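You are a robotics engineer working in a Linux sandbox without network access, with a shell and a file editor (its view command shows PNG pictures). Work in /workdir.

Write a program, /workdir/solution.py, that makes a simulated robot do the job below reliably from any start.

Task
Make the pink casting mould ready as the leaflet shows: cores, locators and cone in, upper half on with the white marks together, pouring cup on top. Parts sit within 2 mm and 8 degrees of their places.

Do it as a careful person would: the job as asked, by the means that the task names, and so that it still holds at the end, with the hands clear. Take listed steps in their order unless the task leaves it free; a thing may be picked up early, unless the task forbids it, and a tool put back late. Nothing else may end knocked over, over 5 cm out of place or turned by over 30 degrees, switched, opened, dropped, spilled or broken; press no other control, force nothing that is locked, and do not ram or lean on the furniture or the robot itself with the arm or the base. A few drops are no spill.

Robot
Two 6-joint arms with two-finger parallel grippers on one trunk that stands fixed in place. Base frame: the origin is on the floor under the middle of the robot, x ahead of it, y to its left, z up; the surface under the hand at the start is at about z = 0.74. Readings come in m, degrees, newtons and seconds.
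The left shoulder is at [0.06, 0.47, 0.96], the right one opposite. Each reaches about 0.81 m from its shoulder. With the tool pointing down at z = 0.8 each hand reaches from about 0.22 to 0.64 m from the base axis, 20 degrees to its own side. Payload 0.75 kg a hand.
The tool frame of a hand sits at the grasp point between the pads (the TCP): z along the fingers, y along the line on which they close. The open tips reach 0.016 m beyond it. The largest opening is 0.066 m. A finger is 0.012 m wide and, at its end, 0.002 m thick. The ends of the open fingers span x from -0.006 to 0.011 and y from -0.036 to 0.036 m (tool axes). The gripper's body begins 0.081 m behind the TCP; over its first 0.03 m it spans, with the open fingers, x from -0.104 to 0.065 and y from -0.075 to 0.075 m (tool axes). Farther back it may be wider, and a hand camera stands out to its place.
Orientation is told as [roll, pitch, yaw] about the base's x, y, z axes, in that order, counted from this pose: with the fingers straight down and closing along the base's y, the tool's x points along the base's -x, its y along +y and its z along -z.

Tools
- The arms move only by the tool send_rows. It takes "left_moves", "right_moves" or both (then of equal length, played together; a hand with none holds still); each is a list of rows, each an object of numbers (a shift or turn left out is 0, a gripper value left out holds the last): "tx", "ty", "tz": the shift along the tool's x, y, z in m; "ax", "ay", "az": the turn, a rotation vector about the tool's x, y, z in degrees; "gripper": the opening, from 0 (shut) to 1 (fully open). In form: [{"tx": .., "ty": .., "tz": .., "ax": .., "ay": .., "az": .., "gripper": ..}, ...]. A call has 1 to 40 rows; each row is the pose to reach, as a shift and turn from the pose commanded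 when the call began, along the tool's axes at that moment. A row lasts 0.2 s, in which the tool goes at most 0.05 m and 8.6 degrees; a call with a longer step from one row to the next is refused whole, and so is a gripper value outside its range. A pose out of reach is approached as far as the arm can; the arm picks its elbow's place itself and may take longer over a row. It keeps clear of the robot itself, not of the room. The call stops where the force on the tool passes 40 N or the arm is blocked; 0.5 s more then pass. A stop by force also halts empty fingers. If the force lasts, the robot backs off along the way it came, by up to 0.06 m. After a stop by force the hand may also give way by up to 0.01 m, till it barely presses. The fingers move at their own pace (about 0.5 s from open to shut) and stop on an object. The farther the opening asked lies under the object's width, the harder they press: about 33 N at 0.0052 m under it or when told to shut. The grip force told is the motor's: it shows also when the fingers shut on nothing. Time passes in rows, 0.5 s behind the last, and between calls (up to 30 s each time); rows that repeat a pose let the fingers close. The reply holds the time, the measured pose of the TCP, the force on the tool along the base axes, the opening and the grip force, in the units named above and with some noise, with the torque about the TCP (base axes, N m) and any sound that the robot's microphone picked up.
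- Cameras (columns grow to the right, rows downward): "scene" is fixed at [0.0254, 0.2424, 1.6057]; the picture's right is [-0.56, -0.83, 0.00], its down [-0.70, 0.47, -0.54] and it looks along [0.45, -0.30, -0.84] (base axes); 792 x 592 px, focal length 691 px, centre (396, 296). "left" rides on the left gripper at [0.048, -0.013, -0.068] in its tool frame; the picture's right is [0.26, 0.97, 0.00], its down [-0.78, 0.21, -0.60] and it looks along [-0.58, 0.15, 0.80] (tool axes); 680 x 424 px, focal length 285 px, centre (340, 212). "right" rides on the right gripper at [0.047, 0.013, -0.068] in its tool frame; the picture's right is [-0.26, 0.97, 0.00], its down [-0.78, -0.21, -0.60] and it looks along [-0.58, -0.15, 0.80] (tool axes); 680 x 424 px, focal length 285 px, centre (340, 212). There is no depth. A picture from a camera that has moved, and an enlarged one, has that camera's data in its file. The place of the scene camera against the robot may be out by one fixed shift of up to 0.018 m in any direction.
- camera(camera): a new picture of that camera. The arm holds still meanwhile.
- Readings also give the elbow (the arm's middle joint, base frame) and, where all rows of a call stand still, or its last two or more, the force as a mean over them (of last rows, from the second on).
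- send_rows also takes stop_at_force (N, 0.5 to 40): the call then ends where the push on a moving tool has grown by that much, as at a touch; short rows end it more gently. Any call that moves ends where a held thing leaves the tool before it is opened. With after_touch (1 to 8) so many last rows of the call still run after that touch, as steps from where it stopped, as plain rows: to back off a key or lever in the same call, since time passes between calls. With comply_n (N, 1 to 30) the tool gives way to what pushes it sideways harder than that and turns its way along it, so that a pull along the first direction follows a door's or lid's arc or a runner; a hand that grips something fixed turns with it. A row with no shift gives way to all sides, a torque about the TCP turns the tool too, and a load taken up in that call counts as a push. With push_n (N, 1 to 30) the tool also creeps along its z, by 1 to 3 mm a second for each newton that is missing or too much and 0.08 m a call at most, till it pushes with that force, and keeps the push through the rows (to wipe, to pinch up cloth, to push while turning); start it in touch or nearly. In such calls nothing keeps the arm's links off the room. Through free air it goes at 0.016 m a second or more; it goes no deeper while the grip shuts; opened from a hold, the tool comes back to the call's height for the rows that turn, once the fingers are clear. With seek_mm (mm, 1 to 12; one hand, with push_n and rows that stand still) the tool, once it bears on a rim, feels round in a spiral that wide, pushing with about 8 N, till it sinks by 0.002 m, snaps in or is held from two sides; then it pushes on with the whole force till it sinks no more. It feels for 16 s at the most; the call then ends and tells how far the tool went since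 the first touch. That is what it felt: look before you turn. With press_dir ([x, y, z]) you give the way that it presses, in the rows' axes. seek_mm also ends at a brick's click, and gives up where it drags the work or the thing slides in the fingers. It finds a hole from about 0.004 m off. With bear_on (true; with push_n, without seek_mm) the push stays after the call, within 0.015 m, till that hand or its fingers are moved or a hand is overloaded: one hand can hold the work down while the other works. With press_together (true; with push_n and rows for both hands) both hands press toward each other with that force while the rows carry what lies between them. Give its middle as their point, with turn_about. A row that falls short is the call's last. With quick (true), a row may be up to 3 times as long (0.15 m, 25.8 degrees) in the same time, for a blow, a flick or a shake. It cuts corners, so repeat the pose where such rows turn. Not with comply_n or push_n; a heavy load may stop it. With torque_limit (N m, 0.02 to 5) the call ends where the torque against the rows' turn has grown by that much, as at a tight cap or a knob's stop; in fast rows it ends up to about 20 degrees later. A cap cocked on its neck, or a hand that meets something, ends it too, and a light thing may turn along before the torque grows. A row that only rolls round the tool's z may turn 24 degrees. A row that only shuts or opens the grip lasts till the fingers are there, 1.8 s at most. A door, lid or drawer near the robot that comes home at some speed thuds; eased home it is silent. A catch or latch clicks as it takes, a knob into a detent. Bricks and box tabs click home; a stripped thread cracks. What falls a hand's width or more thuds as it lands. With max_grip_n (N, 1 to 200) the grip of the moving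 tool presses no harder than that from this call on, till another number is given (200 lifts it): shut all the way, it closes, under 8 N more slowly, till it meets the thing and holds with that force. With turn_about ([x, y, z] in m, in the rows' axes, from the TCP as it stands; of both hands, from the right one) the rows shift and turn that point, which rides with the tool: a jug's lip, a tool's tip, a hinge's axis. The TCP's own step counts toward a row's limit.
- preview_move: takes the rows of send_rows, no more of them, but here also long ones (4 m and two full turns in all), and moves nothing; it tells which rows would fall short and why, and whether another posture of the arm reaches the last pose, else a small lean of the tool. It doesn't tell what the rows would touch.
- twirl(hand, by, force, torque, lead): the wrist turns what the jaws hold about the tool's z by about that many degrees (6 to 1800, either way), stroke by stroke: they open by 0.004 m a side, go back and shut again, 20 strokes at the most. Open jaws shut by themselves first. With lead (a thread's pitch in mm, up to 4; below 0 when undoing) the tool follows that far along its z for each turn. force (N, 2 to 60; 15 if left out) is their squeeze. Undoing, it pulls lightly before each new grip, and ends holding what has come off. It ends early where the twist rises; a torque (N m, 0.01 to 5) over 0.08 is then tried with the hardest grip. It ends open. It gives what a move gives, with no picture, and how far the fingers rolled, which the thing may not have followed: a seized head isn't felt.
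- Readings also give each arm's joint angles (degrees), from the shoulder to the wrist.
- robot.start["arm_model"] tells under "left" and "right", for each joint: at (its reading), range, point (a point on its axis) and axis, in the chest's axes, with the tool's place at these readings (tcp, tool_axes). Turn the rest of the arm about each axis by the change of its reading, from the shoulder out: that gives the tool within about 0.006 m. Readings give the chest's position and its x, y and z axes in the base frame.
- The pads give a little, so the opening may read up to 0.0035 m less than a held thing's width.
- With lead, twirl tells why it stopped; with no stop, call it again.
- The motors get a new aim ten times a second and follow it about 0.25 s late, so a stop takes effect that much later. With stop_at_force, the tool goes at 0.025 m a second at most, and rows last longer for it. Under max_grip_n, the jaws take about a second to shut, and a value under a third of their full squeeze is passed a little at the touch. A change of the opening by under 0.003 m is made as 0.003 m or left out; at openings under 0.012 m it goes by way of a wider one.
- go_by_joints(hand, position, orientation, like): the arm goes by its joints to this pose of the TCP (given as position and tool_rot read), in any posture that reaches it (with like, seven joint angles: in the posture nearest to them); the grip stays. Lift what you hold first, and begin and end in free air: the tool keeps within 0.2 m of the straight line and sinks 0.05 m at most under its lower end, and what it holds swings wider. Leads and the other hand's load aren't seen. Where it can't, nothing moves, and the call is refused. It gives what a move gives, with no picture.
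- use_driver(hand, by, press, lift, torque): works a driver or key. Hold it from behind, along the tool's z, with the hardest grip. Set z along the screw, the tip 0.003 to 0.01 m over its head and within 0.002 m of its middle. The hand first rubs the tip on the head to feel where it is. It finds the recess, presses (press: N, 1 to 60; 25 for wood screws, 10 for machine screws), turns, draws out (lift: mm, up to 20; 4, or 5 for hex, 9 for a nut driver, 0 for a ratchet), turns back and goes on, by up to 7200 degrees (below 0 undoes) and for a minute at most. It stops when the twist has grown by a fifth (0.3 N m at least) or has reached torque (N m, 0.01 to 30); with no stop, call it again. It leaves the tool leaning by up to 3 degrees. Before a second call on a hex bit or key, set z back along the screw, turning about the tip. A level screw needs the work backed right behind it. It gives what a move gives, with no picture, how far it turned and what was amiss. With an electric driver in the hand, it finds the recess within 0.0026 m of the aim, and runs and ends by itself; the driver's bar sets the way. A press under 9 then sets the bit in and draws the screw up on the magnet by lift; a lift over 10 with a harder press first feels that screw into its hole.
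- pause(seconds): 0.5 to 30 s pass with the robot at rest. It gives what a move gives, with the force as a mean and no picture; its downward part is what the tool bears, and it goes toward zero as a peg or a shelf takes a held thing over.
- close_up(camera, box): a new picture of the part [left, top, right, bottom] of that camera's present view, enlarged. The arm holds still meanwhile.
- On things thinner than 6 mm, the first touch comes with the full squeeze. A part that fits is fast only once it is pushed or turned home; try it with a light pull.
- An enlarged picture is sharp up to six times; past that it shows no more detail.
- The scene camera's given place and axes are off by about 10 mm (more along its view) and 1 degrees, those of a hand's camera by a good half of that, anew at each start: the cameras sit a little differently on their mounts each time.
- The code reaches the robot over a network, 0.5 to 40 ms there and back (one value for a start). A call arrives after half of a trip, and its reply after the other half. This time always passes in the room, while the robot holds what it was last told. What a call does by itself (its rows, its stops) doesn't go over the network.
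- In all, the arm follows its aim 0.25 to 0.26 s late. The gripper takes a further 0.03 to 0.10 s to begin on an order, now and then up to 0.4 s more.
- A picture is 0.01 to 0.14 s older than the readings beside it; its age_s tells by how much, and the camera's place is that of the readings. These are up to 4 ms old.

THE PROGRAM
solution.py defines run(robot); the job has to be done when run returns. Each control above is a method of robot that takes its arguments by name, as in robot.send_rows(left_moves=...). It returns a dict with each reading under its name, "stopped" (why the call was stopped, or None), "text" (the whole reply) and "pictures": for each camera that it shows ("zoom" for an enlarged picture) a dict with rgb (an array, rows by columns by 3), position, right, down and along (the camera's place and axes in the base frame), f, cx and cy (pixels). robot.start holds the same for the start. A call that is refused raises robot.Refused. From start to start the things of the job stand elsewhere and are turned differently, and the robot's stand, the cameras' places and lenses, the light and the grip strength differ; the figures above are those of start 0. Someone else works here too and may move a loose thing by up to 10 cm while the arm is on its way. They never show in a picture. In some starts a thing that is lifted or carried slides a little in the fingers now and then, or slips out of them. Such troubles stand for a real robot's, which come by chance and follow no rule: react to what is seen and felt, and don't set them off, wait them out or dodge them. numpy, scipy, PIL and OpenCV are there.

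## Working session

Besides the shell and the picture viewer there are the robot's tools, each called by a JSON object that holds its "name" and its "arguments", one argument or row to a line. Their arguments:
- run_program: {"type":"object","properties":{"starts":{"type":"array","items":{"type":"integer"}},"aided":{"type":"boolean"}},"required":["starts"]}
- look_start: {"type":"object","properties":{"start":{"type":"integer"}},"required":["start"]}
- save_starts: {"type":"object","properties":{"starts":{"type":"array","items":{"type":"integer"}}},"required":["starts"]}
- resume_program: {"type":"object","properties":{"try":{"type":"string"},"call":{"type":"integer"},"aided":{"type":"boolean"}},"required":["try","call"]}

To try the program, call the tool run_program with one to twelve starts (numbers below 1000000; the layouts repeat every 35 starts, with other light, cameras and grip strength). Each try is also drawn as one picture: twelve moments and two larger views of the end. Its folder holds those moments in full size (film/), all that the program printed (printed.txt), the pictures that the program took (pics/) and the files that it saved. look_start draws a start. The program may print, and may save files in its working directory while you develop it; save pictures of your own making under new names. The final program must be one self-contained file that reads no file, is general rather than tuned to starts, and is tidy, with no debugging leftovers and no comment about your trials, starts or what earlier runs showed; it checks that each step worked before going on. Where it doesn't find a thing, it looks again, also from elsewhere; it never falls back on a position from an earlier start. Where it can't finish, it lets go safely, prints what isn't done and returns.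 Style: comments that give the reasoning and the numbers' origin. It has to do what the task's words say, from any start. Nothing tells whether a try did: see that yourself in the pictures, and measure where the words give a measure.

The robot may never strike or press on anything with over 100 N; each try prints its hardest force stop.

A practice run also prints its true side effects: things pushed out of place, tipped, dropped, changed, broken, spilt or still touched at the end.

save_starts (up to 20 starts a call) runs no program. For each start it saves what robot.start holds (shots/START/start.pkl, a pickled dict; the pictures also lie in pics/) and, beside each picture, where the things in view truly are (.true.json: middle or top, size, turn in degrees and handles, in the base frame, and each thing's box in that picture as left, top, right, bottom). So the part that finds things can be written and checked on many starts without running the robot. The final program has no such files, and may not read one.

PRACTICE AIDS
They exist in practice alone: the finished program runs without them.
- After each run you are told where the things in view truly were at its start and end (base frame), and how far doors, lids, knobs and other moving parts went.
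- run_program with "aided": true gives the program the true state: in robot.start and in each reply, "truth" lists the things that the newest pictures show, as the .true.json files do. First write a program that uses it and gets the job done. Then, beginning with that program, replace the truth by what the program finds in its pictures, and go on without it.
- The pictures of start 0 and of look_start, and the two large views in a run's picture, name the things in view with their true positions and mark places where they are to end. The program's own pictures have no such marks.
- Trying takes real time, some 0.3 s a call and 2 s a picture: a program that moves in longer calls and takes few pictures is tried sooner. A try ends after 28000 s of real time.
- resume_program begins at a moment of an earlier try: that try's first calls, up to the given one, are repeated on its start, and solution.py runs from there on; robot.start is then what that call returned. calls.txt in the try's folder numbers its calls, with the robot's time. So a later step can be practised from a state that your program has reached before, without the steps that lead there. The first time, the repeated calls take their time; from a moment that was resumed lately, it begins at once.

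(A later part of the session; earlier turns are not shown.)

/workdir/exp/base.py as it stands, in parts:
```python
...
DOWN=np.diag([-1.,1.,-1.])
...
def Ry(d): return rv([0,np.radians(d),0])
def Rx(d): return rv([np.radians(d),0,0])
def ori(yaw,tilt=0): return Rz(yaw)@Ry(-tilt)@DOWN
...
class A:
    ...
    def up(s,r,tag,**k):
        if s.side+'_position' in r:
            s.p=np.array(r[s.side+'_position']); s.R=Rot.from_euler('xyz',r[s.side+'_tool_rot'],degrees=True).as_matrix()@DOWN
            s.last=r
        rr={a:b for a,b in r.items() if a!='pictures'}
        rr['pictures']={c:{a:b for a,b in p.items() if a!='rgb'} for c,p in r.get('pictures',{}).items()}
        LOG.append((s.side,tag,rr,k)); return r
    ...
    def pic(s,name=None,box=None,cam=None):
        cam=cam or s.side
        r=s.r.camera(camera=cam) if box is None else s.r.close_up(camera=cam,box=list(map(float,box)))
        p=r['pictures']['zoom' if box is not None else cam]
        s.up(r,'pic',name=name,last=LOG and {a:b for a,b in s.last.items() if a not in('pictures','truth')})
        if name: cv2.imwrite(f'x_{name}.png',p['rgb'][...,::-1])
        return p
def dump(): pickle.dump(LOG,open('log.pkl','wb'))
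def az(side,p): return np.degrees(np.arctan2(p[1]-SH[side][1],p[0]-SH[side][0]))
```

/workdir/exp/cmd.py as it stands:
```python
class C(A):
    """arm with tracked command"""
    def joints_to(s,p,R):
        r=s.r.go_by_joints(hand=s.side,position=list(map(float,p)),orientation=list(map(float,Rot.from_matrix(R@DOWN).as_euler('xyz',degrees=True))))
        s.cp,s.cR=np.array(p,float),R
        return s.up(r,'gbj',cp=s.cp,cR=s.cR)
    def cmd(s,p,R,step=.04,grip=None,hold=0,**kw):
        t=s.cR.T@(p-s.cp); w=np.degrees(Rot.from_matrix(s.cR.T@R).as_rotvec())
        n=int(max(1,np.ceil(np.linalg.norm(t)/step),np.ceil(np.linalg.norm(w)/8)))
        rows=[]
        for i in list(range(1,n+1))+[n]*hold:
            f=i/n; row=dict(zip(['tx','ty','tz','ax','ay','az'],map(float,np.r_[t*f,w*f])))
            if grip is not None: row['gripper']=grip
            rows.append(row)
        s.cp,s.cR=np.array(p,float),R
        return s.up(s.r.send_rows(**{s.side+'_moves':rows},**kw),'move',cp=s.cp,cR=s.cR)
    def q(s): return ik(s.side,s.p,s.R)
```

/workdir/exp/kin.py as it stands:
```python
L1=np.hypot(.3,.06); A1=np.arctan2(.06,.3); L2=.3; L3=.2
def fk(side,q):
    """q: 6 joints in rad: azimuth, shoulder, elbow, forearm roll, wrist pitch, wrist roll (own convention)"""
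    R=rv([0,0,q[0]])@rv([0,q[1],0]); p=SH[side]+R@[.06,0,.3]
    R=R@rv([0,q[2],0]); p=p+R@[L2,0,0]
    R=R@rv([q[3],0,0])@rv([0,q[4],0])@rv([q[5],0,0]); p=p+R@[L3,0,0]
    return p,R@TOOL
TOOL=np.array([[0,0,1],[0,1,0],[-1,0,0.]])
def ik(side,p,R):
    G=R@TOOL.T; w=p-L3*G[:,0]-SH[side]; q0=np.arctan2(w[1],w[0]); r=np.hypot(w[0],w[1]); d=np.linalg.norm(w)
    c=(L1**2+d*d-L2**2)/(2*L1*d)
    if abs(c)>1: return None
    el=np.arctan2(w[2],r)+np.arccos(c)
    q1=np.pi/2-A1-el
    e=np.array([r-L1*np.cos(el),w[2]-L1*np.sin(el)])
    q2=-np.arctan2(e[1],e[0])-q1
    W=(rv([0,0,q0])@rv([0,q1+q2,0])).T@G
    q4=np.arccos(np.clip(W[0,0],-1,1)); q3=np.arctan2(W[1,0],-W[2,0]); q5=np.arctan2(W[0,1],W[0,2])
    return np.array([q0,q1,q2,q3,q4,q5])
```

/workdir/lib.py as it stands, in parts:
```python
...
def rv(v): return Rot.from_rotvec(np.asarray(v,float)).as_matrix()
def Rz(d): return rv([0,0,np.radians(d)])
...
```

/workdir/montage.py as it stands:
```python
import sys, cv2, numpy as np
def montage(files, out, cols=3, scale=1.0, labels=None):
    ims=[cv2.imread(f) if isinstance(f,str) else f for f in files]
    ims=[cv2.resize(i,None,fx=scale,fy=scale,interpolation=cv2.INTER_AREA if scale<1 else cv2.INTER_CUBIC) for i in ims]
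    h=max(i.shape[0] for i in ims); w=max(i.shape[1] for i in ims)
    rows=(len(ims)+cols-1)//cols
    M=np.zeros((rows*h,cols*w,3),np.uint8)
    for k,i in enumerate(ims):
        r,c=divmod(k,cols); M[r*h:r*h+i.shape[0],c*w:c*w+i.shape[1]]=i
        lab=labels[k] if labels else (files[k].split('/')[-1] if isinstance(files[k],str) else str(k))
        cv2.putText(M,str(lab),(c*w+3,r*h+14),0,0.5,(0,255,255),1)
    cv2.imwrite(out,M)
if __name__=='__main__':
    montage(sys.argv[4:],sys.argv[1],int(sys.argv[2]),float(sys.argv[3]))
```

{"name": "run_program", "arguments": {
  "starts": [6,9,7],
  "aided": true
}}

```text
start 6: the program ran to its end; ended at 25 s after 42 calls; force stops 0; side effects: none; picture: runs/006_start6/film.png
truly, at the start (base frame, m): lower mould half middle [0.41, -0.023, 0.762], turned -90.0 degrees; drop core middle [0.332, 0.112, 0.763], turned -80.0 degrees; drop core middle [0.291, -0.063, 0.763], turned -24.0 degrees; drop core middle [0.28, 0.21, 0.751], turned -30.0 degrees; drop core middle [0.559, -0.023, 0.745], turned -79.0 degrees; round core middle [0.528, -0.075, 0.763], turned -78.0 degrees; round core middle [0.383, 0.283, 0.763], turned -91.0 degrees; round core middle [0.293, 0.259, 0.763], turned 57.0 degrees; round core middle [0.366, 0.123, 0.763], turned -146.0 degrees; domed locator middle [0.539, 0.237, 0.75], turned 138.0 degrees; domed locator middle [0.398, 0.115, 0.762], turned -64.0 degrees; domed locator middle [0.244, -0.023, 0.747], turned 92.0 degrees; spreader cone middle [0.275, 0.149, 0.757], turned -125.0 degrees; upper mould half middle [0.478, -0.232, 0.773], turned -88.0 degrees; pouring cup middle [0.462, 0.22, 0.775], turned 93.0 degrees; mould board middle [0.41, -0.023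, 0.753], turned -90.0 degrees
truly, at the end (base frame, m): lower mould half middle [0.41, -0.023, 0.762], turned -90.0 degrees; drop core middle [0.332, 0.112, 0.763], turned -80.0 degrees; drop core middle [0.291, -0.063, 0.763], turned -24.0 degrees; drop core middle [0.28, 0.21, 0.751], turned -30.0 degrees; drop core middle [0.559, -0.023, 0.745], turned -79.0 degrees; round core middle [0.528, -0.075, 0.763], turned -78.0 degrees; round core middle [0.383, 0.283, 0.763], turned -91.0 degrees; round core middle [0.293, 0.259, 0.763], turned 57.0 degrees; round core middle [0.366, 0.123, 0.763], turned -146.0 degrees; domed locator middle [0.539, 0.237, 0.75], turned 138.0 degrees; domed locator middle [0.398, 0.115, 0.762], turned -64.0 degrees; domed locator middle [0.244, -0.023, 0.747], turned 92.0 degrees; spreader cone middle [0.275, 0.149, 0.757], turned -125.0 degrees; upper mould half middle [0.478, -0.232, 0.773], turned -88.0 degrees; pouring cup middle [0.462, 0.22, 0.775], turned 93.0 degrees; mould board middle [0.41, -0.023, 0.753], turned -90.0 degrees
[52.01 34.39 -7.88  0.1  41.59 -0.25] [405.7 -26.9 854.2]
[52.02 34.36 -7.86  0.04 41.6  -0.1 ] [405.7 -27.  854.4]
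[52.02 34.33 -7.84  0.05 41.61 -0.11] [405.7 -27.1 854.5]
[52.   34.35 -7.89  0.06 41.64 -0.14] [405.9 -27.1 854.6]
[52.   34.34 -7.89  0.06 41.65 -0.14] [405.9 -27.1 854.7]
[51.99 34.25 -7.77  0.06 41.52 -0.15] [405.9 -27.2 855. ]
[52.02 34.22 -7.77  0.05 41.56 -0.11] [405.7 -27.1 855.3]
[52.01 34.21 -7.8   0.05 41.59 -0.13] [405.8 -27.1 855.5]
[52.01 34.19 -7.81  0.05 41.62 -0.13] [405.8 -27.1 855.7]
[51.97 34.1  -7.72  0.07 41.52 -0.17] [406.  -27.3 856.2]
[51.97 34.08 -7.73  0.07 41.55 -0.17] [406.  -27.3 856.4]
[51.96 34.06 -7.77  0.08 41.6  -0.18] [406.1 -27.3 856.7]

start 9: the program ran to its end; ended at 24 s after 42 calls; force stops 1, the hardest at 40 N; side effects: none; picture: runs/006_start9/film.png
truly, at the start (base frame, m): lower mould half middle [0.46, -0.073, 0.762], turned -90.0 degrees; drop core middle [0.399, 0.068, 0.763], turned 106.0 degrees; drop core middle [0.348, 0.103, 0.763], turned -50.0 degrees; drop core middle [0.609, 0.111, 0.745], turned -91.0 degrees; drop core middle [0.32, -0.051, 0.745], turned 92.0 degrees; round core middle [0.597, -0.104, 0.751], turned 11.0 degrees; round core middle [0.566, 0.187, 0.763], turned 103.0 degrees; round core middle [0.52, 0.181, 0.763], turned 77.0 degrees; round core middle [0.462, 0.065, 0.763], turned -23.0 degrees; domed locator middle [0.557, 0.155, 0.762], turned -91.0 degrees; domed locator middle [0.432, 0.062, 0.762], turned -90.0 degrees; domed locator middle [0.595, 0.061, 0.75], turned -47.0 degrees; spreader cone middle [0.325, -0.121, 0.757], turned -169.0 degrees; upper mould half middle [0.504, -0.298, 0.773], turned 21.0 degrees; pouring cup middle [0.374, 0.181, 0.775], turned -9.0 degrees; mould board middle [0.46, -0.073, 0.753], turned -90.0 degrees
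truly, at the end (base frame, m): lower mould half middle [0.46, -0.073, 0.762], turned -90.0 degrees; drop core middle [0.399, 0.068, 0.763], turned 106.0 degrees; drop core middle [0.348, 0.103, 0.763], turned -50.0 degrees; drop core middle [0.609, 0.111, 0.745], turned -91.0 degrees; drop core middle [0.32, -0.051, 0.745], turned 92.0 degrees; round core middle [0.597, -0.104, 0.751], turned 11.0 degrees; round core middle [0.566, 0.187, 0.763], turned 103.0 degrees; round core middle [0.52, 0.181, 0.763], turned 77.0 degrees; round core middle [0.462, 0.065, 0.763], turned -23.0 degrees; domed locator middle [0.557, 0.155, 0.762], turned -91.0 degrees; domed locator middle [0.432, 0.062, 0.762], turned -90.0 degrees; domed locator middle [0.595, 0.061, 0.75], turned -47.0 degrees; spreader cone middle [0.325, -0.121, 0.757], turned -169.0 degrees; upper mould half middle [0.504, -0.298, 0.773], turned 21.0 degrees; pouring cup middle [0.374, 0.181, 0.775], turned -9.0 degrees; mould board middle [0.46, -0.073, 0.753], turned -90.0 degrees
[44.96 33.42 -6.45 -0.21 40.63  0.5 ] [455.8 -75.4 856.4]
[44.95 33.39 -6.41 -0.2  40.63  0.47] [455.8 -75.6 856.5]
[44.94 33.36 -6.39 -0.2  40.63  0.46] [455.8 -75.7 856.6]
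[44.93 33.31 -6.34 -0.19 40.63  0.45] [455.7 -75.9 856.8]
[44.91 33.32 -6.39 -0.24 40.66  0.56] [456.  -76.  856.9]
[44.9  33.3  -6.37 -0.24 40.67  0.55] [456.  -76.1 857. ]
[44.9  33.29 -6.38 -0.24 40.7   0.55] [456.  -76.1 857.2]
[44.89 33.22 -6.28 -0.23 40.56  0.53] [456.1 -76.2 857.4]
[44.89 33.24 -6.31 -0.23 40.57  0.54] [456.1 -76.1 857.4]
[44.89 33.21 -6.3  -0.23 40.59  0.53] [456.1 -76.2 857.6]
[44.89 33.2  -6.3  -0.23 40.6   0.53] [456.1 -76.2 857.7]
[44.89 33.14 -6.28 -0.23 40.64  0.53] [456.  -76.3 858.1]

start 7: the program ran to its end; ended at 26 s after 42 calls; force stops 0; side effects: none; picture: runs/006_start7/film.png
truly, at the start (base frame, m): lower mould half middle [0.46, -0.073, 0.762], turned -90.0 degrees; drop core middle [0.382, 0.062, 0.763], turned -80.0 degrees; drop core middle [0.595, -0.126, 0.751], turned -107.0 degrees; drop core middle [0.59, 0.254, 0.748], turned 166.0 degrees; drop core middle [0.323, 0.108, 0.751], turned 38.0 degrees; round core middle [0.449, 0.102, 0.763], turned 125.0 degrees; round core middle [0.316, 0.154, 0.747], turned 90.0 degrees; round core middle [0.481, 0.241, 0.763], turned 156.0 degrees; domed locator middle [0.414, 0.209, 0.762], turned 162.0 degrees; domed locator middle [0.416, 0.08, 0.762], turned 5.0 degrees; domed locator middle [0.593, -0.089, 0.75], turned -116.0 degrees; spreader cone middle [0.323, -0.006, 0.752], turned -157.0 degrees; upper mould half middle [0.44, -0.302, 0.773], turned -76.0 degrees; pouring cup middle [0.53, 0.207, 0.775], turned -90.0 degrees; mould board middle [0.46, -0.073, 0.753], turned -90.0 degrees; folded work t-shirt middle [0.472, 0.441, 0.769], turned -89.0 degrees
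truly, at the end (base frame, m): lower mould half middle [0.46, -0.073, 0.762], turned -90.0 degrees; drop core middle [0.382, 0.062, 0.763], turned -80.0 degrees; drop core middle [0.595, -0.126, 0.751], turned -107.0 degrees; drop core middle [0.59, 0.254, 0.748], turned 166.0 degrees; drop core middle [0.323, 0.108, 0.751], turned 38.0 degrees; round core middle [0.449, 0.102, 0.763], turned 125.0 degrees; round core middle [0.316, 0.154, 0.747], turned 90.0 degrees; round core middle [0.481, 0.241, 0.763], turned 156.0 degrees; domed locator middle [0.414, 0.209, 0.762], turned 162.0 degrees; domed locator middle [0.416, 0.08, 0.762], turned 5.0 degrees; domed locator middle [0.593, -0.089, 0.75], turned -116.0 degrees; spreader cone middle [0.323, -0.006, 0.752], turned -157.0 degrees; upper mould half middle [0.44, -0.302, 0.773], turned -76.0 degrees; pouring cup middle [0.53, 0.207, 0.775], turned -90.0 degrees; mould board middle [0.46, -0.073, 0.753], turned -90.0 degrees; mould leaflet middle [0.81, -0.119, 0.873], turned -101.0 degrees
[44.85 33.53 -6.67 -0.11 41.04  0.5 ] [456.2 -76.2 856.1]
[44.92 33.56 -6.69 -0.3  41.03  0.7 ] [456.1 -76.  855.9]
[44.92 33.54 -6.64 -0.3  41.01  0.7 ] [456.  -76.1 855.9]
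[44.91 33.51 -6.63 -0.29 41.02  0.69] [456.  -76.2 856.1]
[44.91 33.47 -6.59 -0.29 41.02  0.69] [455.9 -76.3 856.2]
[44.91 33.46 -6.6  -0.29 41.03  0.69] [455.9 -76.3 856.3]
[44.9  33.44 -6.58 -0.29 41.04  0.68] [455.9 -76.4 856.4]
[44.89 33.36 -6.54 -0.28 41.08  0.67] [455.8 -76.6 856.9]
[44.88 33.29 -6.41 -0.28 40.92  0.66] [455.8 -76.7 857. ]
[44.88 33.28 -6.42 -0.28 40.95  0.66] [455.8 -76.7 857.2]
[44.88 33.27 -6.43 -0.28 40.96  0.66] [455.8 -76.7 857.3]
[44.9  33.27 -6.49 -0.29 41.02  0.68] [455.8 -76.5 857.6]
```

```bash
cd /workdir; python3 - <<'E'
from lib import *
L=pickle.load(open('runs/006_start9/log.pkl','rb'))
for side,tag,r,k in L:
    if r['stopped']: print(side,tag,r['stopped'],r['right_position'],r['left_position'],r['right_wrist_force'],r['left_wrist_force'],k)
import glob
from montage import *
fs=[f for s in (6,9,7) for n in ('drop','round','domed','spreader','pouring') for f in sorted(glob.glob(f'runs/006_start{s}/x_{n}*.png'))]
ims=[]
for f in fs:
    i=cv2.imread(f); h,w=i.shape[:2]; r=190 if 'pour' in f else 95
    ims.append(cv2.resize(i[h//2-r:h//2+r,w//2-r:w//2+r],(230,230),interpolation=cv2.INTER_CUBIC))
montage(ims,'v/m.png',8,1,[f[14:16]+f.split('x_')[1][:-4] for f in fs])
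E
```

```text
left gbj stopped (left hand): the force on the tool passed its limit at 40 N (the readings are from after the stop); the commanded pose is now the measured one [0.3014, -0.6206, 1.094] [0.3247, 0.583, 1.0904] [0.5, 0.8, 2.0] [-3.5, -5.0, -1.3] {'cp': array([0.3 , 0.62, 1.1 ]), 'cR': array([[-0.81379768, -0.5       ,  0.29619813],
       [-0.46984631,  0.8660254 ,  0.17101007],
       [-0.34202014,  0.        , -0.93969262]])}
```

View /workdir/v/m.png

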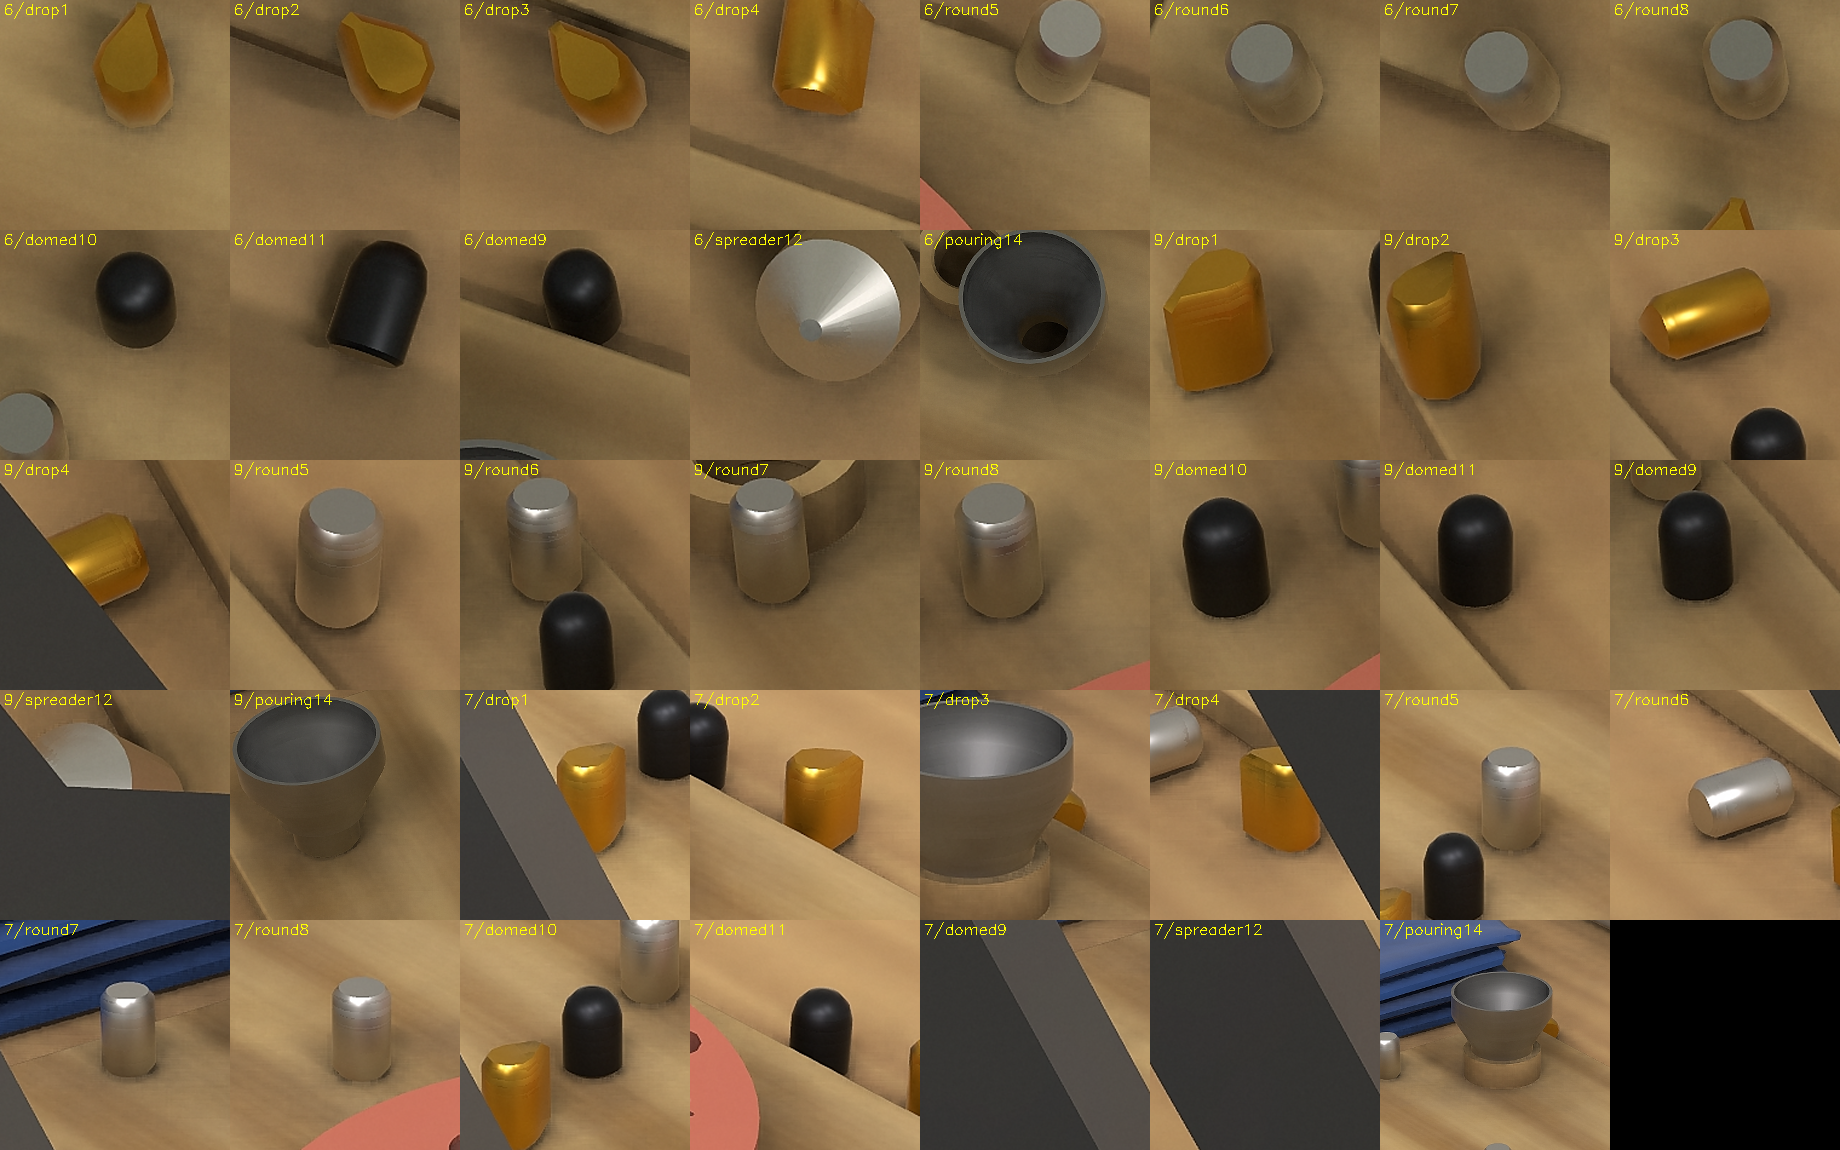

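```bash
cd /workdir; python3 montage.py v/m.png 2 1.2 runs/006_start6/x_lower0.png runs/006_start6/x_hz0.png runs/006_start9/x_lower0.png runs/006_start9/x_hz1.png
```

```text
(no output)
```

View /workdir/v/m.png

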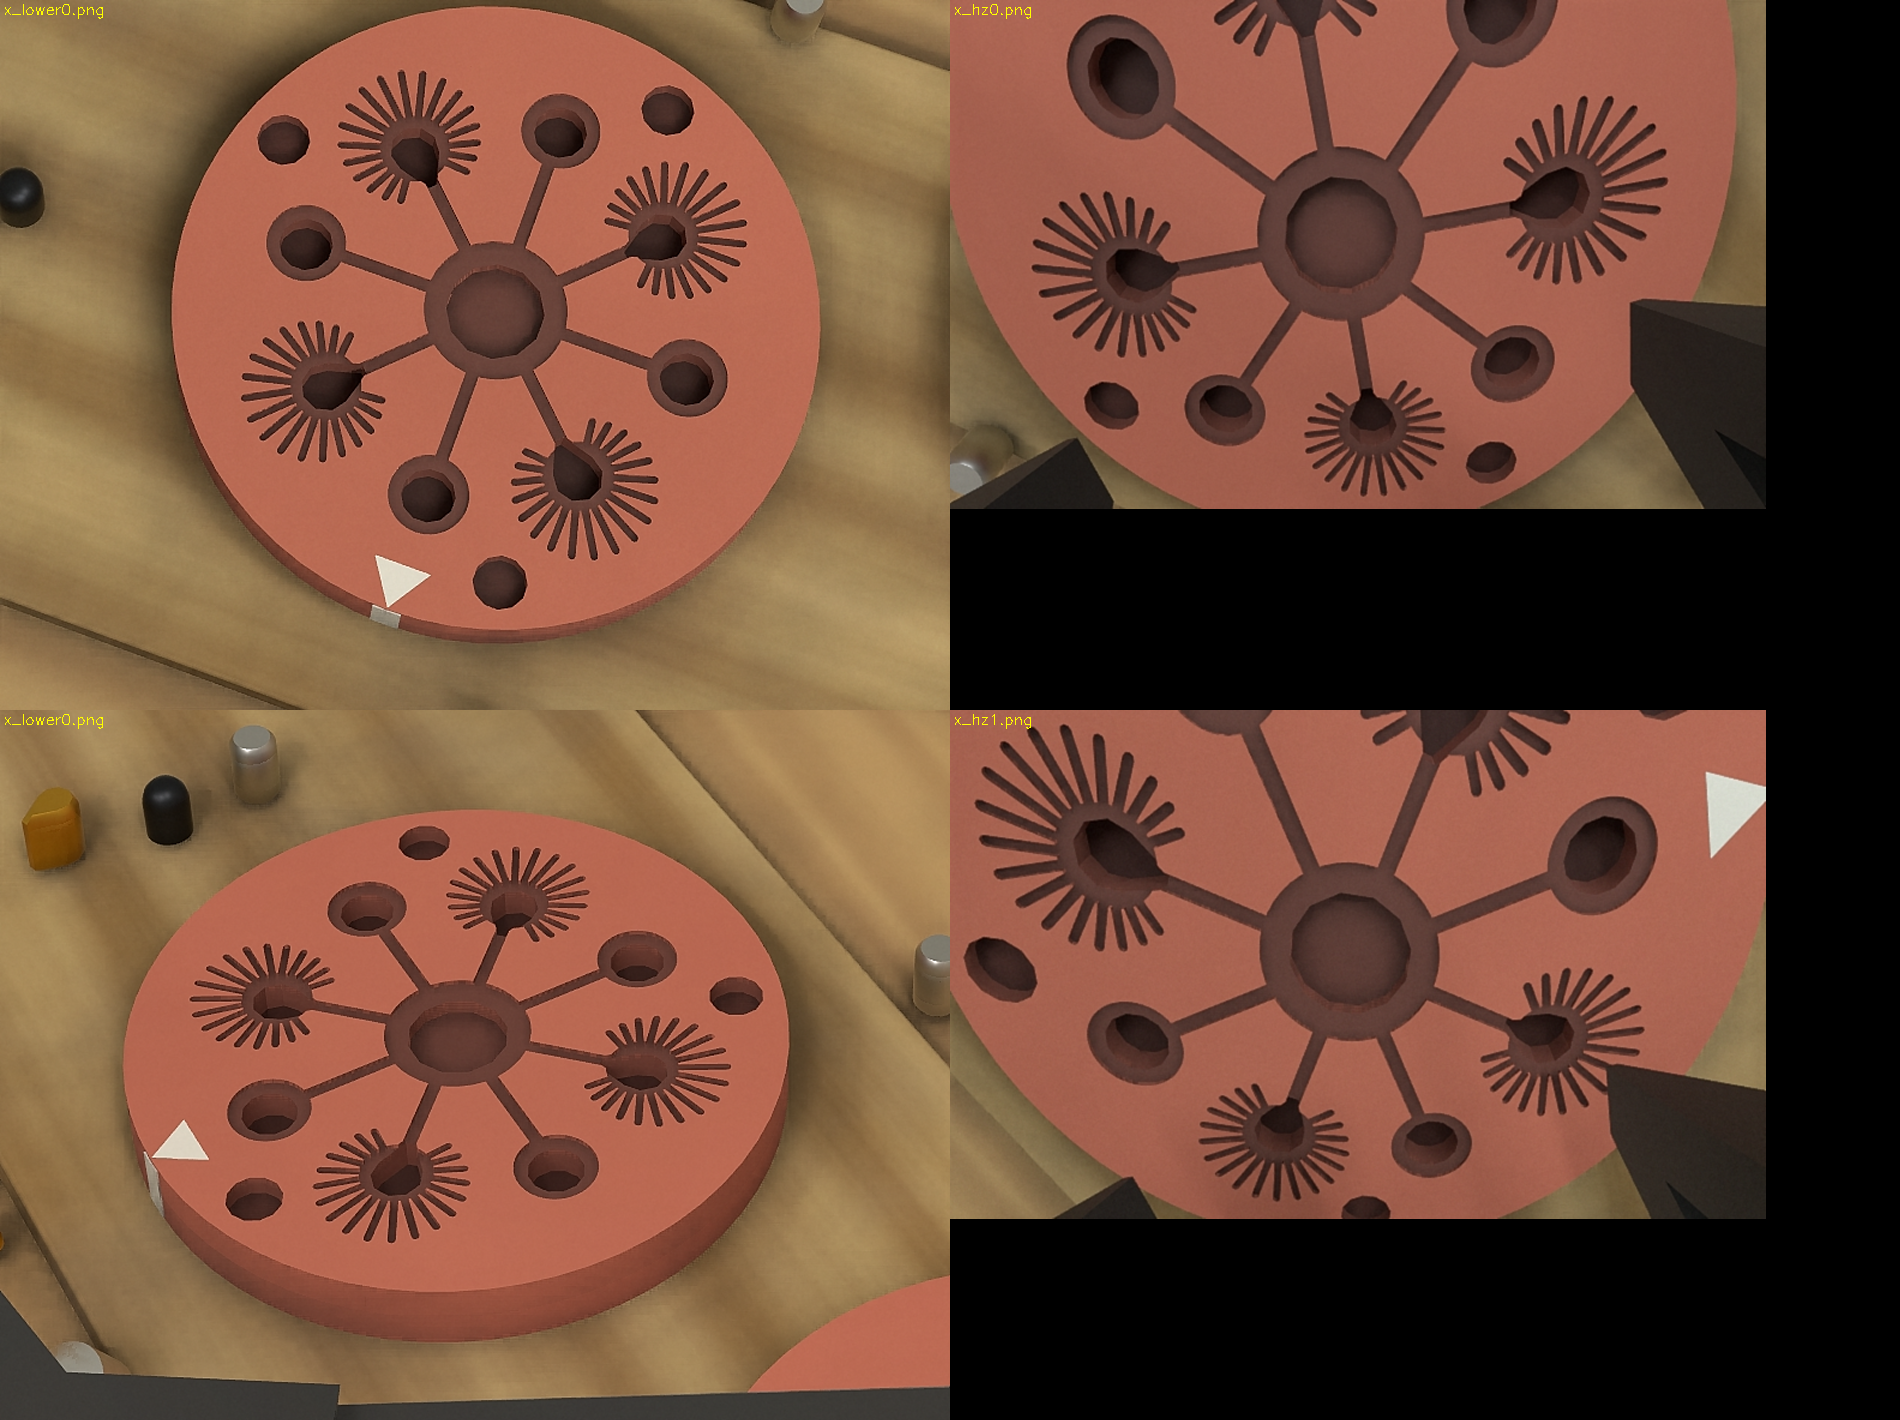

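```bash
cd /workdir; cat > geo1.py <<'E'
from lib import *
from scipy.optimize import least_squares
from scipy.ndimage import map_coordinates
np.set_printoptions(precision=2,suppress=True,linewidth=200)
def load(run,name):
    L=pickle.load(open(f'runs/{run}/log.pkl','rb'))
    for side,tag,r,k in L:
        if k.get('name')==name:
            c=dict(list(r['pictures'].values())[0]); c['rgb']=cv2.imread(f'runs/{run}/x_{name}.png')[...,::-1].copy(); c['truth']=r.get('truth'); c['last']=k.get('last'); return c
def K(c): return np.array([[c['f'],0,c['cx']],[0,c['f'],c['cy']],[0,0,1]])
def pr(c,x,P):
    Q=P@rv(x[:3]).T+x[3:6]; return Q[:,:2]/Q[:,2:]*c['f']+[c['cx'],c['cy']]
def pol(r,a): return np.array([r*np.cos(np.radians(a)),r*np.sin(np.radians(a)),0*r])
def circles(g):
    C=[(pol(0,0),90.,-1),(pol(0,0),g[0],1)]
    C+=[(pol(g[1],a),g[2],1) for a in (0,90,180,270)]
    C+=[(pol(g[3],a),g[4],1) for a in g[5:8]]
    return C
def pts(g):
    P=[];N=[];S=[]
    for i,(c,r,s) in enumerate(circles(g)):
        n=120 if i==0 else 48
        a=np.linspace(0,360,n,endpoint=False)+1.7; d=pol(np.ones(n),a).T
        P.append(c+r*d);N.append(d);S+=[s]*n
    return np.vstack(P),np.vstack(N),np.array(S)
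def fit(c,x,g,free=True):
    im=cv2.GaussianBlur(c['rgb'][...,0].astype(np.float32)-.5*c['rgb'][...,1],(0,0),.8)
    for it,w in enumerate([8,5,3,2]):
        P,N,S=pts(g); u=pr(c,x,P); T=np.c_[-N[:,1],N[:,0],N[:,2]]
        t=pr(c,x,P+.01*T)-u; n=np.c_[t[:,1],-t[:,0]]; n/=np.linalg.norm(n,axis=1)[:,None]; n*=np.sign(((pr(c,x,P+.01*N)-u)*n).sum(1))[:,None]
        s=np.arange(-w,w+.01,.25); q=u[:,None]+s[None,:,None]*n[:,None]-.5
        v=map_coordinates(im,[q[...,1],q[...,0]],order=1); d=np.gradient(v,axis=1)*S[:,None]; k=d.argmax(1); ok=(d.max(1)>1)&(k>0)&(k<len(s)-1)
        tg=u+s[k][:,None]*n
        def res(z): return (((pr(c,z[:6],pts(z[6:] if free else g)[0])-tg)*n).sum(1))[ok]
        r=least_squares(res,np.r_[x,g] if free else x,loss='cauchy',f_scale=.3); x=r.x[:6]
        if free: g=r.x[6:]
    return x,g,np.median(abs(r.fun))
def rect(c,x,z=0,sc=8,ctr=(0,0),R=92):
    a=np.arange(-R*sc,R*sc)/sc; X,Y=np.meshgrid(a+ctr[0],-a+ctr[1]); u=pr(c,x,np.c_[X.ravel(),Y.ravel(),0*X.ravel()+z]).reshape(*X.shape,2).astype(np.float32)-.5
    return cv2.remap(c['rgb'],u[...,0],u[...,1],cv2.INTER_CUBIC)[...,::-1]
if __name__=='__main__':
  for run,uv in (('006_start6',[[429,494],[687,378],[560,131],[306,243]]),('006_start9',[[269,400],[556,456],[637,248],[367,199]])):
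    c=load(run,'lower0')
    ok,r,t=cv2.solvePnP(np.array([pol(56.,a) for a in (0,90,180,270)]),np.array(uv)/1.2,K(c),None,flags=cv2.SOLVEPNP_IPPE)
    x=np.r_[r.ravel(),t.ravel()]; g=np.array([20,56,11,76,7.4,22.5,157.5,247.5])
    x,g,e=fit(c,x,g); x,g,e=fit(c,x,g); print(x,g,e); print(-rv(x[:3]).T@x[3:], c['position'])
    cv2.imwrite(f'v/rect_{run}.png',rect(c,x)); np.save(f'v/x_{run}.npy',x)
E
python3 geo1.py
```

```text
[   1.68    2.42   -0.37   77.12   23.29 1026.3 ] [ 19.93  56.01  11.12  77.02   7.31  19.99 159.99 249.98] 0.2031763764959983
[291.53  28.28 986.91] [ 0.12 -0.06  1.77]
[  0.7    2.58  -1.18 -69.81  83.33 897.95] [ 19.96  56.01  11.13  77.03   7.3   20.01 160.02 249.98] 0.04908311569670952
[259.48 573.72 649.34] [ 0.19 -0.66  1.44]
```

View /workdir/v/rect_006_start6.png

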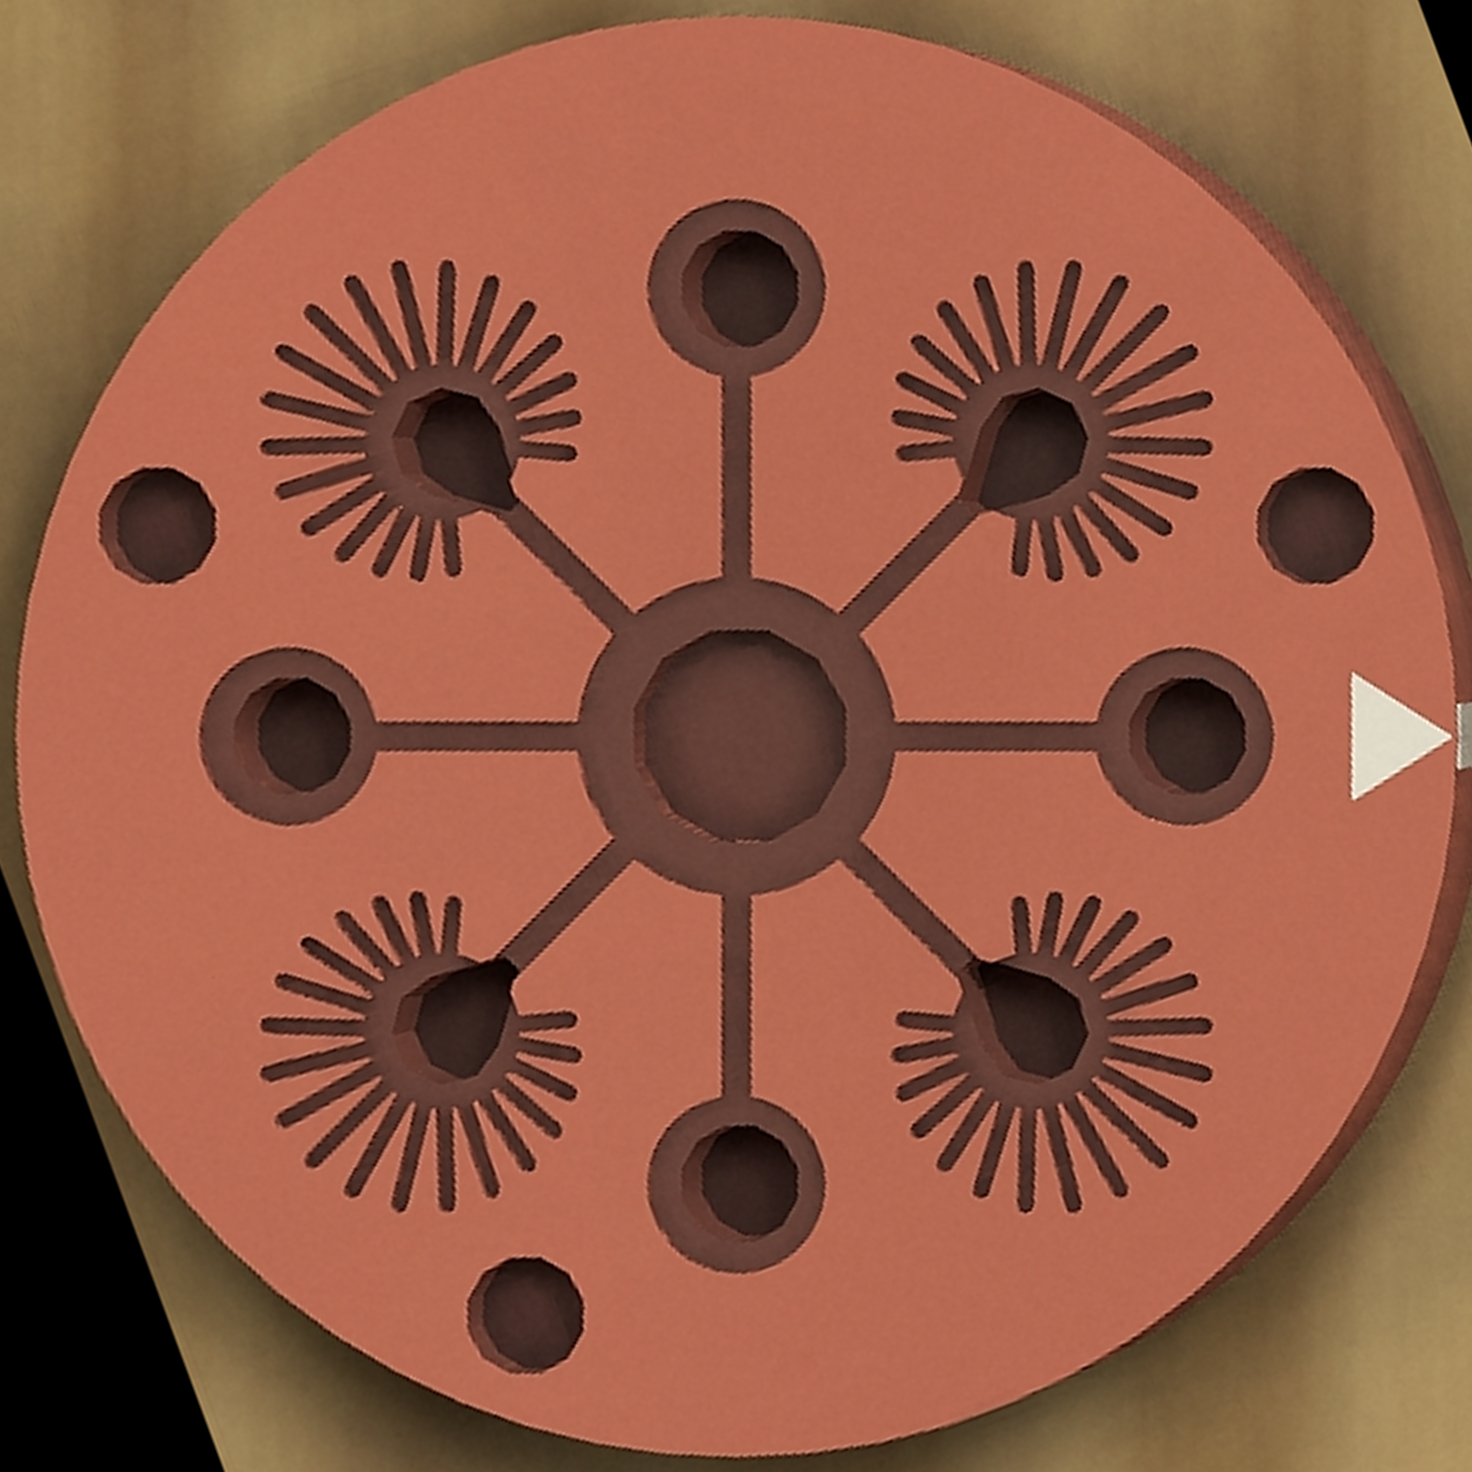

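```bash
cd /workdir; python3 - <<'E'
from geo1 import *
from montage import montage
def grid(im,sc,R,ctr):
    im=np.clip(im.astype(float)*1.7,0,255).astype(np.uint8).copy()
    for k in range(-100,101,2):
        for ax in (0,1):
            p=int(round((k-ctr[0]+R)*sc if ax==0 else (-(k-ctr[1])+R)*sc))
            if 0<=p<im.shape[0]:
                if ax==0: cv2.line(im,(p,0),(p,12),(255,255,255)); k%4==0 and cv2.putText(im,str(k),(p-8,42),0,.4,(255,255,255))
                else: cv2.line(im,(0,p),(12,p),(255,255,255)); k%4==0 and cv2.putText(im,str(k),(14,p+4),0,.4,(255,255,255))
    return im
ims=[]
for run in ('006_start6','006_start9'):
    c=load(run,'lower0'); x=np.load(f'v/x_{run}.npy')
    for a,r,R in ((45,50,15),(90,56,15),(20,77,15),(0,0,22)):
        xx=x.copy(); xx[:3]=Rot.from_matrix(rv(x[:3])@Rz(a)).as_rotvec()
        print(run,a,-rv(xx[:3]).T@x[3:]-[r,0,0])
        sc=240/R
        ims.append(grid(rect(c,xx,0,sc,(r,0),R),sc,R,(r,0)))
montage(ims,'v/m.png',4,1,['']*8)
E
```

```text
006_start6 45 [ 176.14 -186.15  986.91]
006_start6 90 [ -27.72 -291.53  986.91]
006_start6 20 [206.62 -73.13 986.91]
006_start6 0 [291.53  28.28 986.91]
006_start9 45 [539.16 222.2  649.34]
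006_start9 90 [ 517.72 -259.48  649.34]
006_start9 20 [363.05 450.37 649.34]
006_start9 0 [259.48 573.72 649.34]
```

View /workdir/v/m.png

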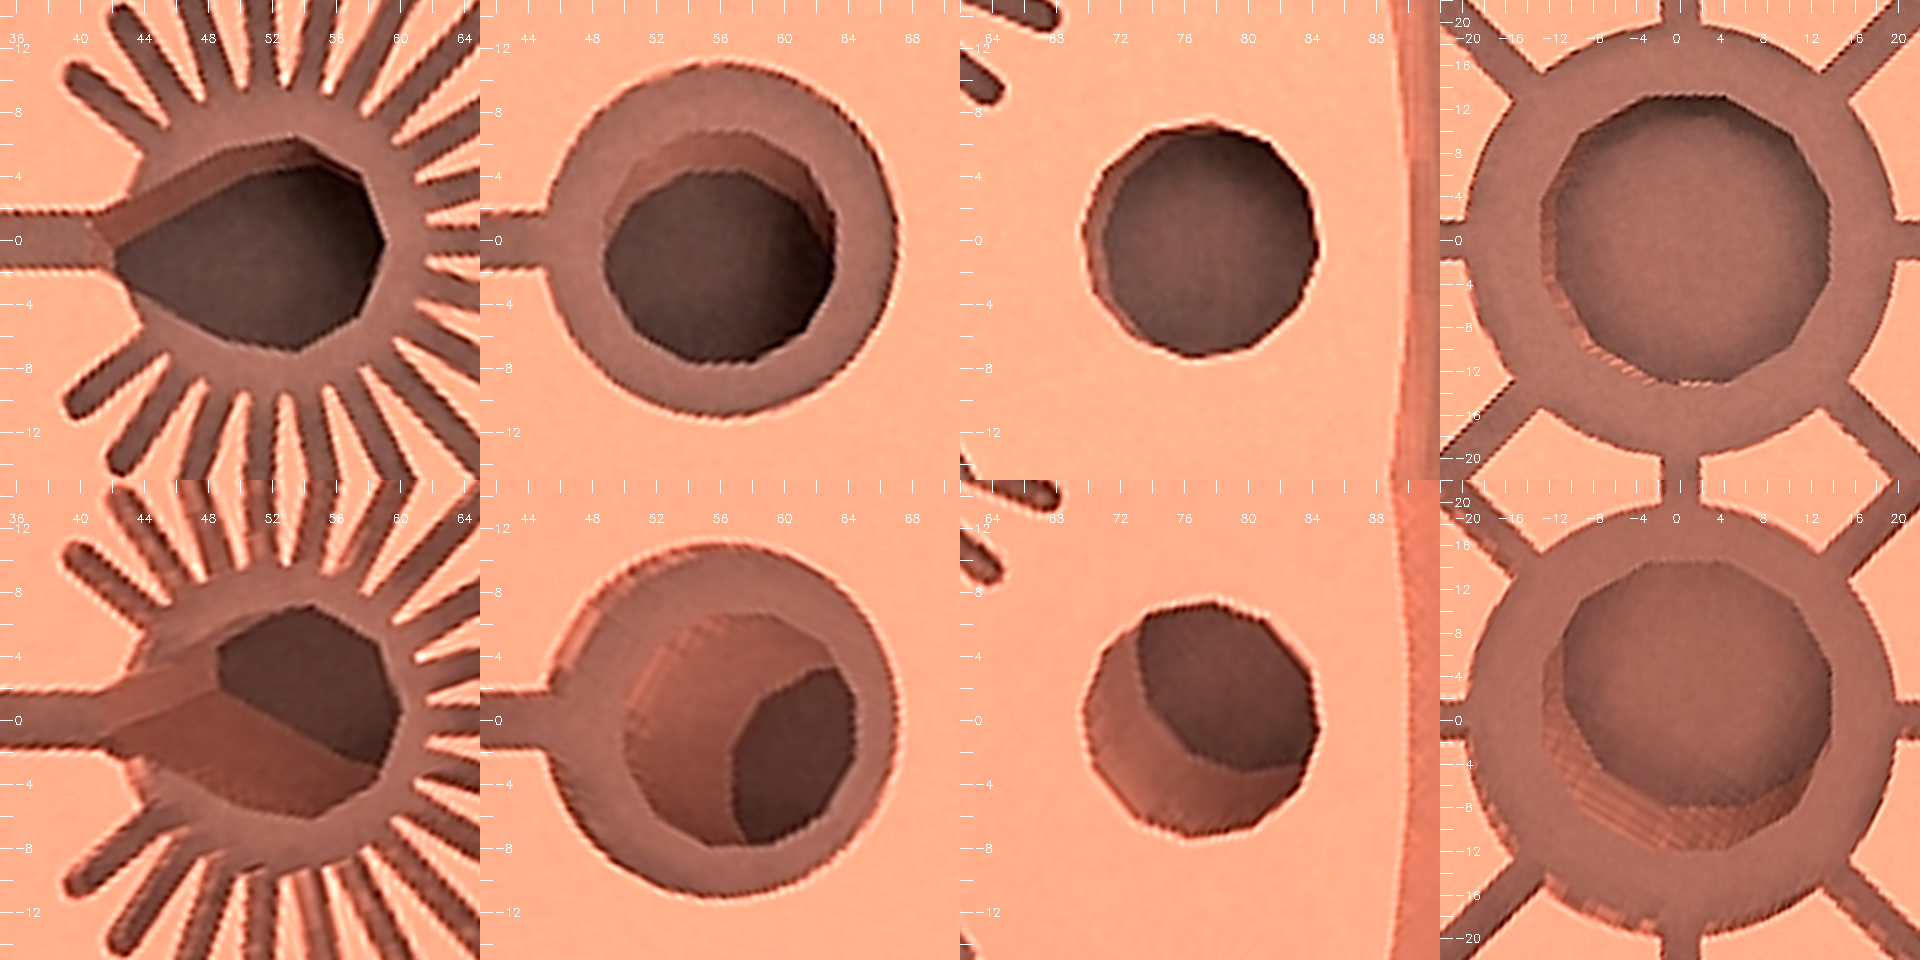

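```bash
cd /workdir; for s in 6 9 7; do stat -c '%y %n' runs/006_start$s/solution.py runs/006_start$s/x_scene.png runs/006_start$s/log.pkl runs/006_start$s/film.png; done; du -sh runs/*; df -h /workdir | tail -1
```

```text
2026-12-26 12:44:53.985558734 +0000 runs/006_start6/solution.py
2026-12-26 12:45:02.093466711 +0000 runs/006_start6/x_scene.png
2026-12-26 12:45:45.657779804 +0000 runs/006_start6/log.pkl
1970-01-01 00:00:00.000000000 +0000 runs/006_start6/film.png
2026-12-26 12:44:54.223607620 +0000 runs/006_start9/solution.py
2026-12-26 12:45:01.927581650 +0000 runs/006_start9/x_scene.png
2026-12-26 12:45:45.549468300 +0000 runs/006_start9/log.pkl
1970-01-01 00:00:00.000000000 +0000 runs/006_start9/film.png
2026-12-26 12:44:53.269038396 +0000 runs/006_start7/solution.py
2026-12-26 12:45:00.921466668 +0000 runs/006_start7/x_scene.png
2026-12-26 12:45:44.833434623 +0000 runs/006_start7/log.pkl
1970-01-01 00:00:00.000000000 +0000 runs/006_start7/film.png
13M	runs/003_start8
14M	runs/004_start8
5.7M	runs/005_start8
29M	runs/006_start6
29M	runs/006_start7
27M	runs/006_start9
/dev/vda        252G  1.7G   80G   3% /
```

```bash
cd /workdir; cat > exp/e4.py <<'E'
def proj(c,P):
    d=np.asarray(P)-c['position']; z=d@c['along']
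    return np.stack([c['cx']+c['f']*(d@c['right'])/z,c['cy']+c['f']*(d@c['down'])/z],-1)
def jmove(a,p,R,grip=None):
    q0=ik(a.side,a.cp,a.cR); q1=ik(a.side,p,R)
    n=int(max(np.abs(q1-q0).max()/np.radians(5),np.linalg.norm(p-a.cp)/.025))+2
    rows=[]
    for f in np.linspace(0,1,n+1)[1:]:
        pp,RR=fk(a.side,q0+f*(q1-q0)); pp=a.cp+f*(p-a.cp)
        rows.append((pp,RR))
    while rows:
        part,rows=rows[:40],rows[40:]
        mv=[dict(zip(['tx','ty','tz','ax','ay','az'],map(float,np.r_[a.cR.T@(pp-a.cp),np.degrees(Rot.from_matrix(a.cR.T@RR).as_rotvec())]))) for pp,RR in part]
        if grip is not None: mv[0]['gripper']=grip
        a.cp,a.cR=part[-1]
        r=a.up(a.r.send_rows(**{a.side+'_moves':mv}),'move',cp=a.cp,cR=a.cR)
        if r['stopped']: print(r['stopped']); a.cp,a.cR=a.p,a.R; return
def run(robot):
    np.set_printoptions(precision=2,suppress=True,linewidth=200)
    rng=np.random.default_rng(1)
    arms={s:C(robot,s) for s in ('right','left')}
    T=robot.start['truth']
    M=np.array([t for t in T if t['name']=='lower mould half'][0]['centre'])+[0,0,.01]
    park={'right':(np.array([.36,-.42,1.0]),ori(0,0)),'left':(np.array([.36,.42,1.0]),ori(0,0))}
    for s,a in arms.items():
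        a.cp,a.cR=a.p,DOWN; jmove(a,*park[s]); a.joints_to(*park[s])
    for s,a in arms.items():
        k=0
        while k<30:
            y=az(s,M); R=Rz(y)@Ry(-rng.uniform(-15,45))@Rx(rng.uniform(-30,30))@Rz(rng.uniform(-110,110) if k%2 else rng.uniform(-30,30))@DOWN
            d=R@[-.3+rng.uniform(-.15,.15),rng.uniform(-.3,.3),1]; d/=np.linalg.norm(d)
            p=M-d*rng.uniform(.15,.36)-R@[.047,0,-.068]
            q=ik(s,p,R)
            if q is None or p[2]<.85 or p[0]>.55 or q[2]<np.radians(-55) or q[4]<np.radians(20) or q[4]>np.radians(115) or abs(q[5])>np.radians(150) or d[2]>-.5: continue
            jmove(a,p,R,grip=[1,.5,.3][k%3]); a.pic(f'{s}{k}'); k+=1
        jmove(a,*park[s],grip=1)
    dump()
E
cat exp/base.py exp/kin.py exp/cmd.py exp/e4.py > solution.py
```

```text
(no output)
```

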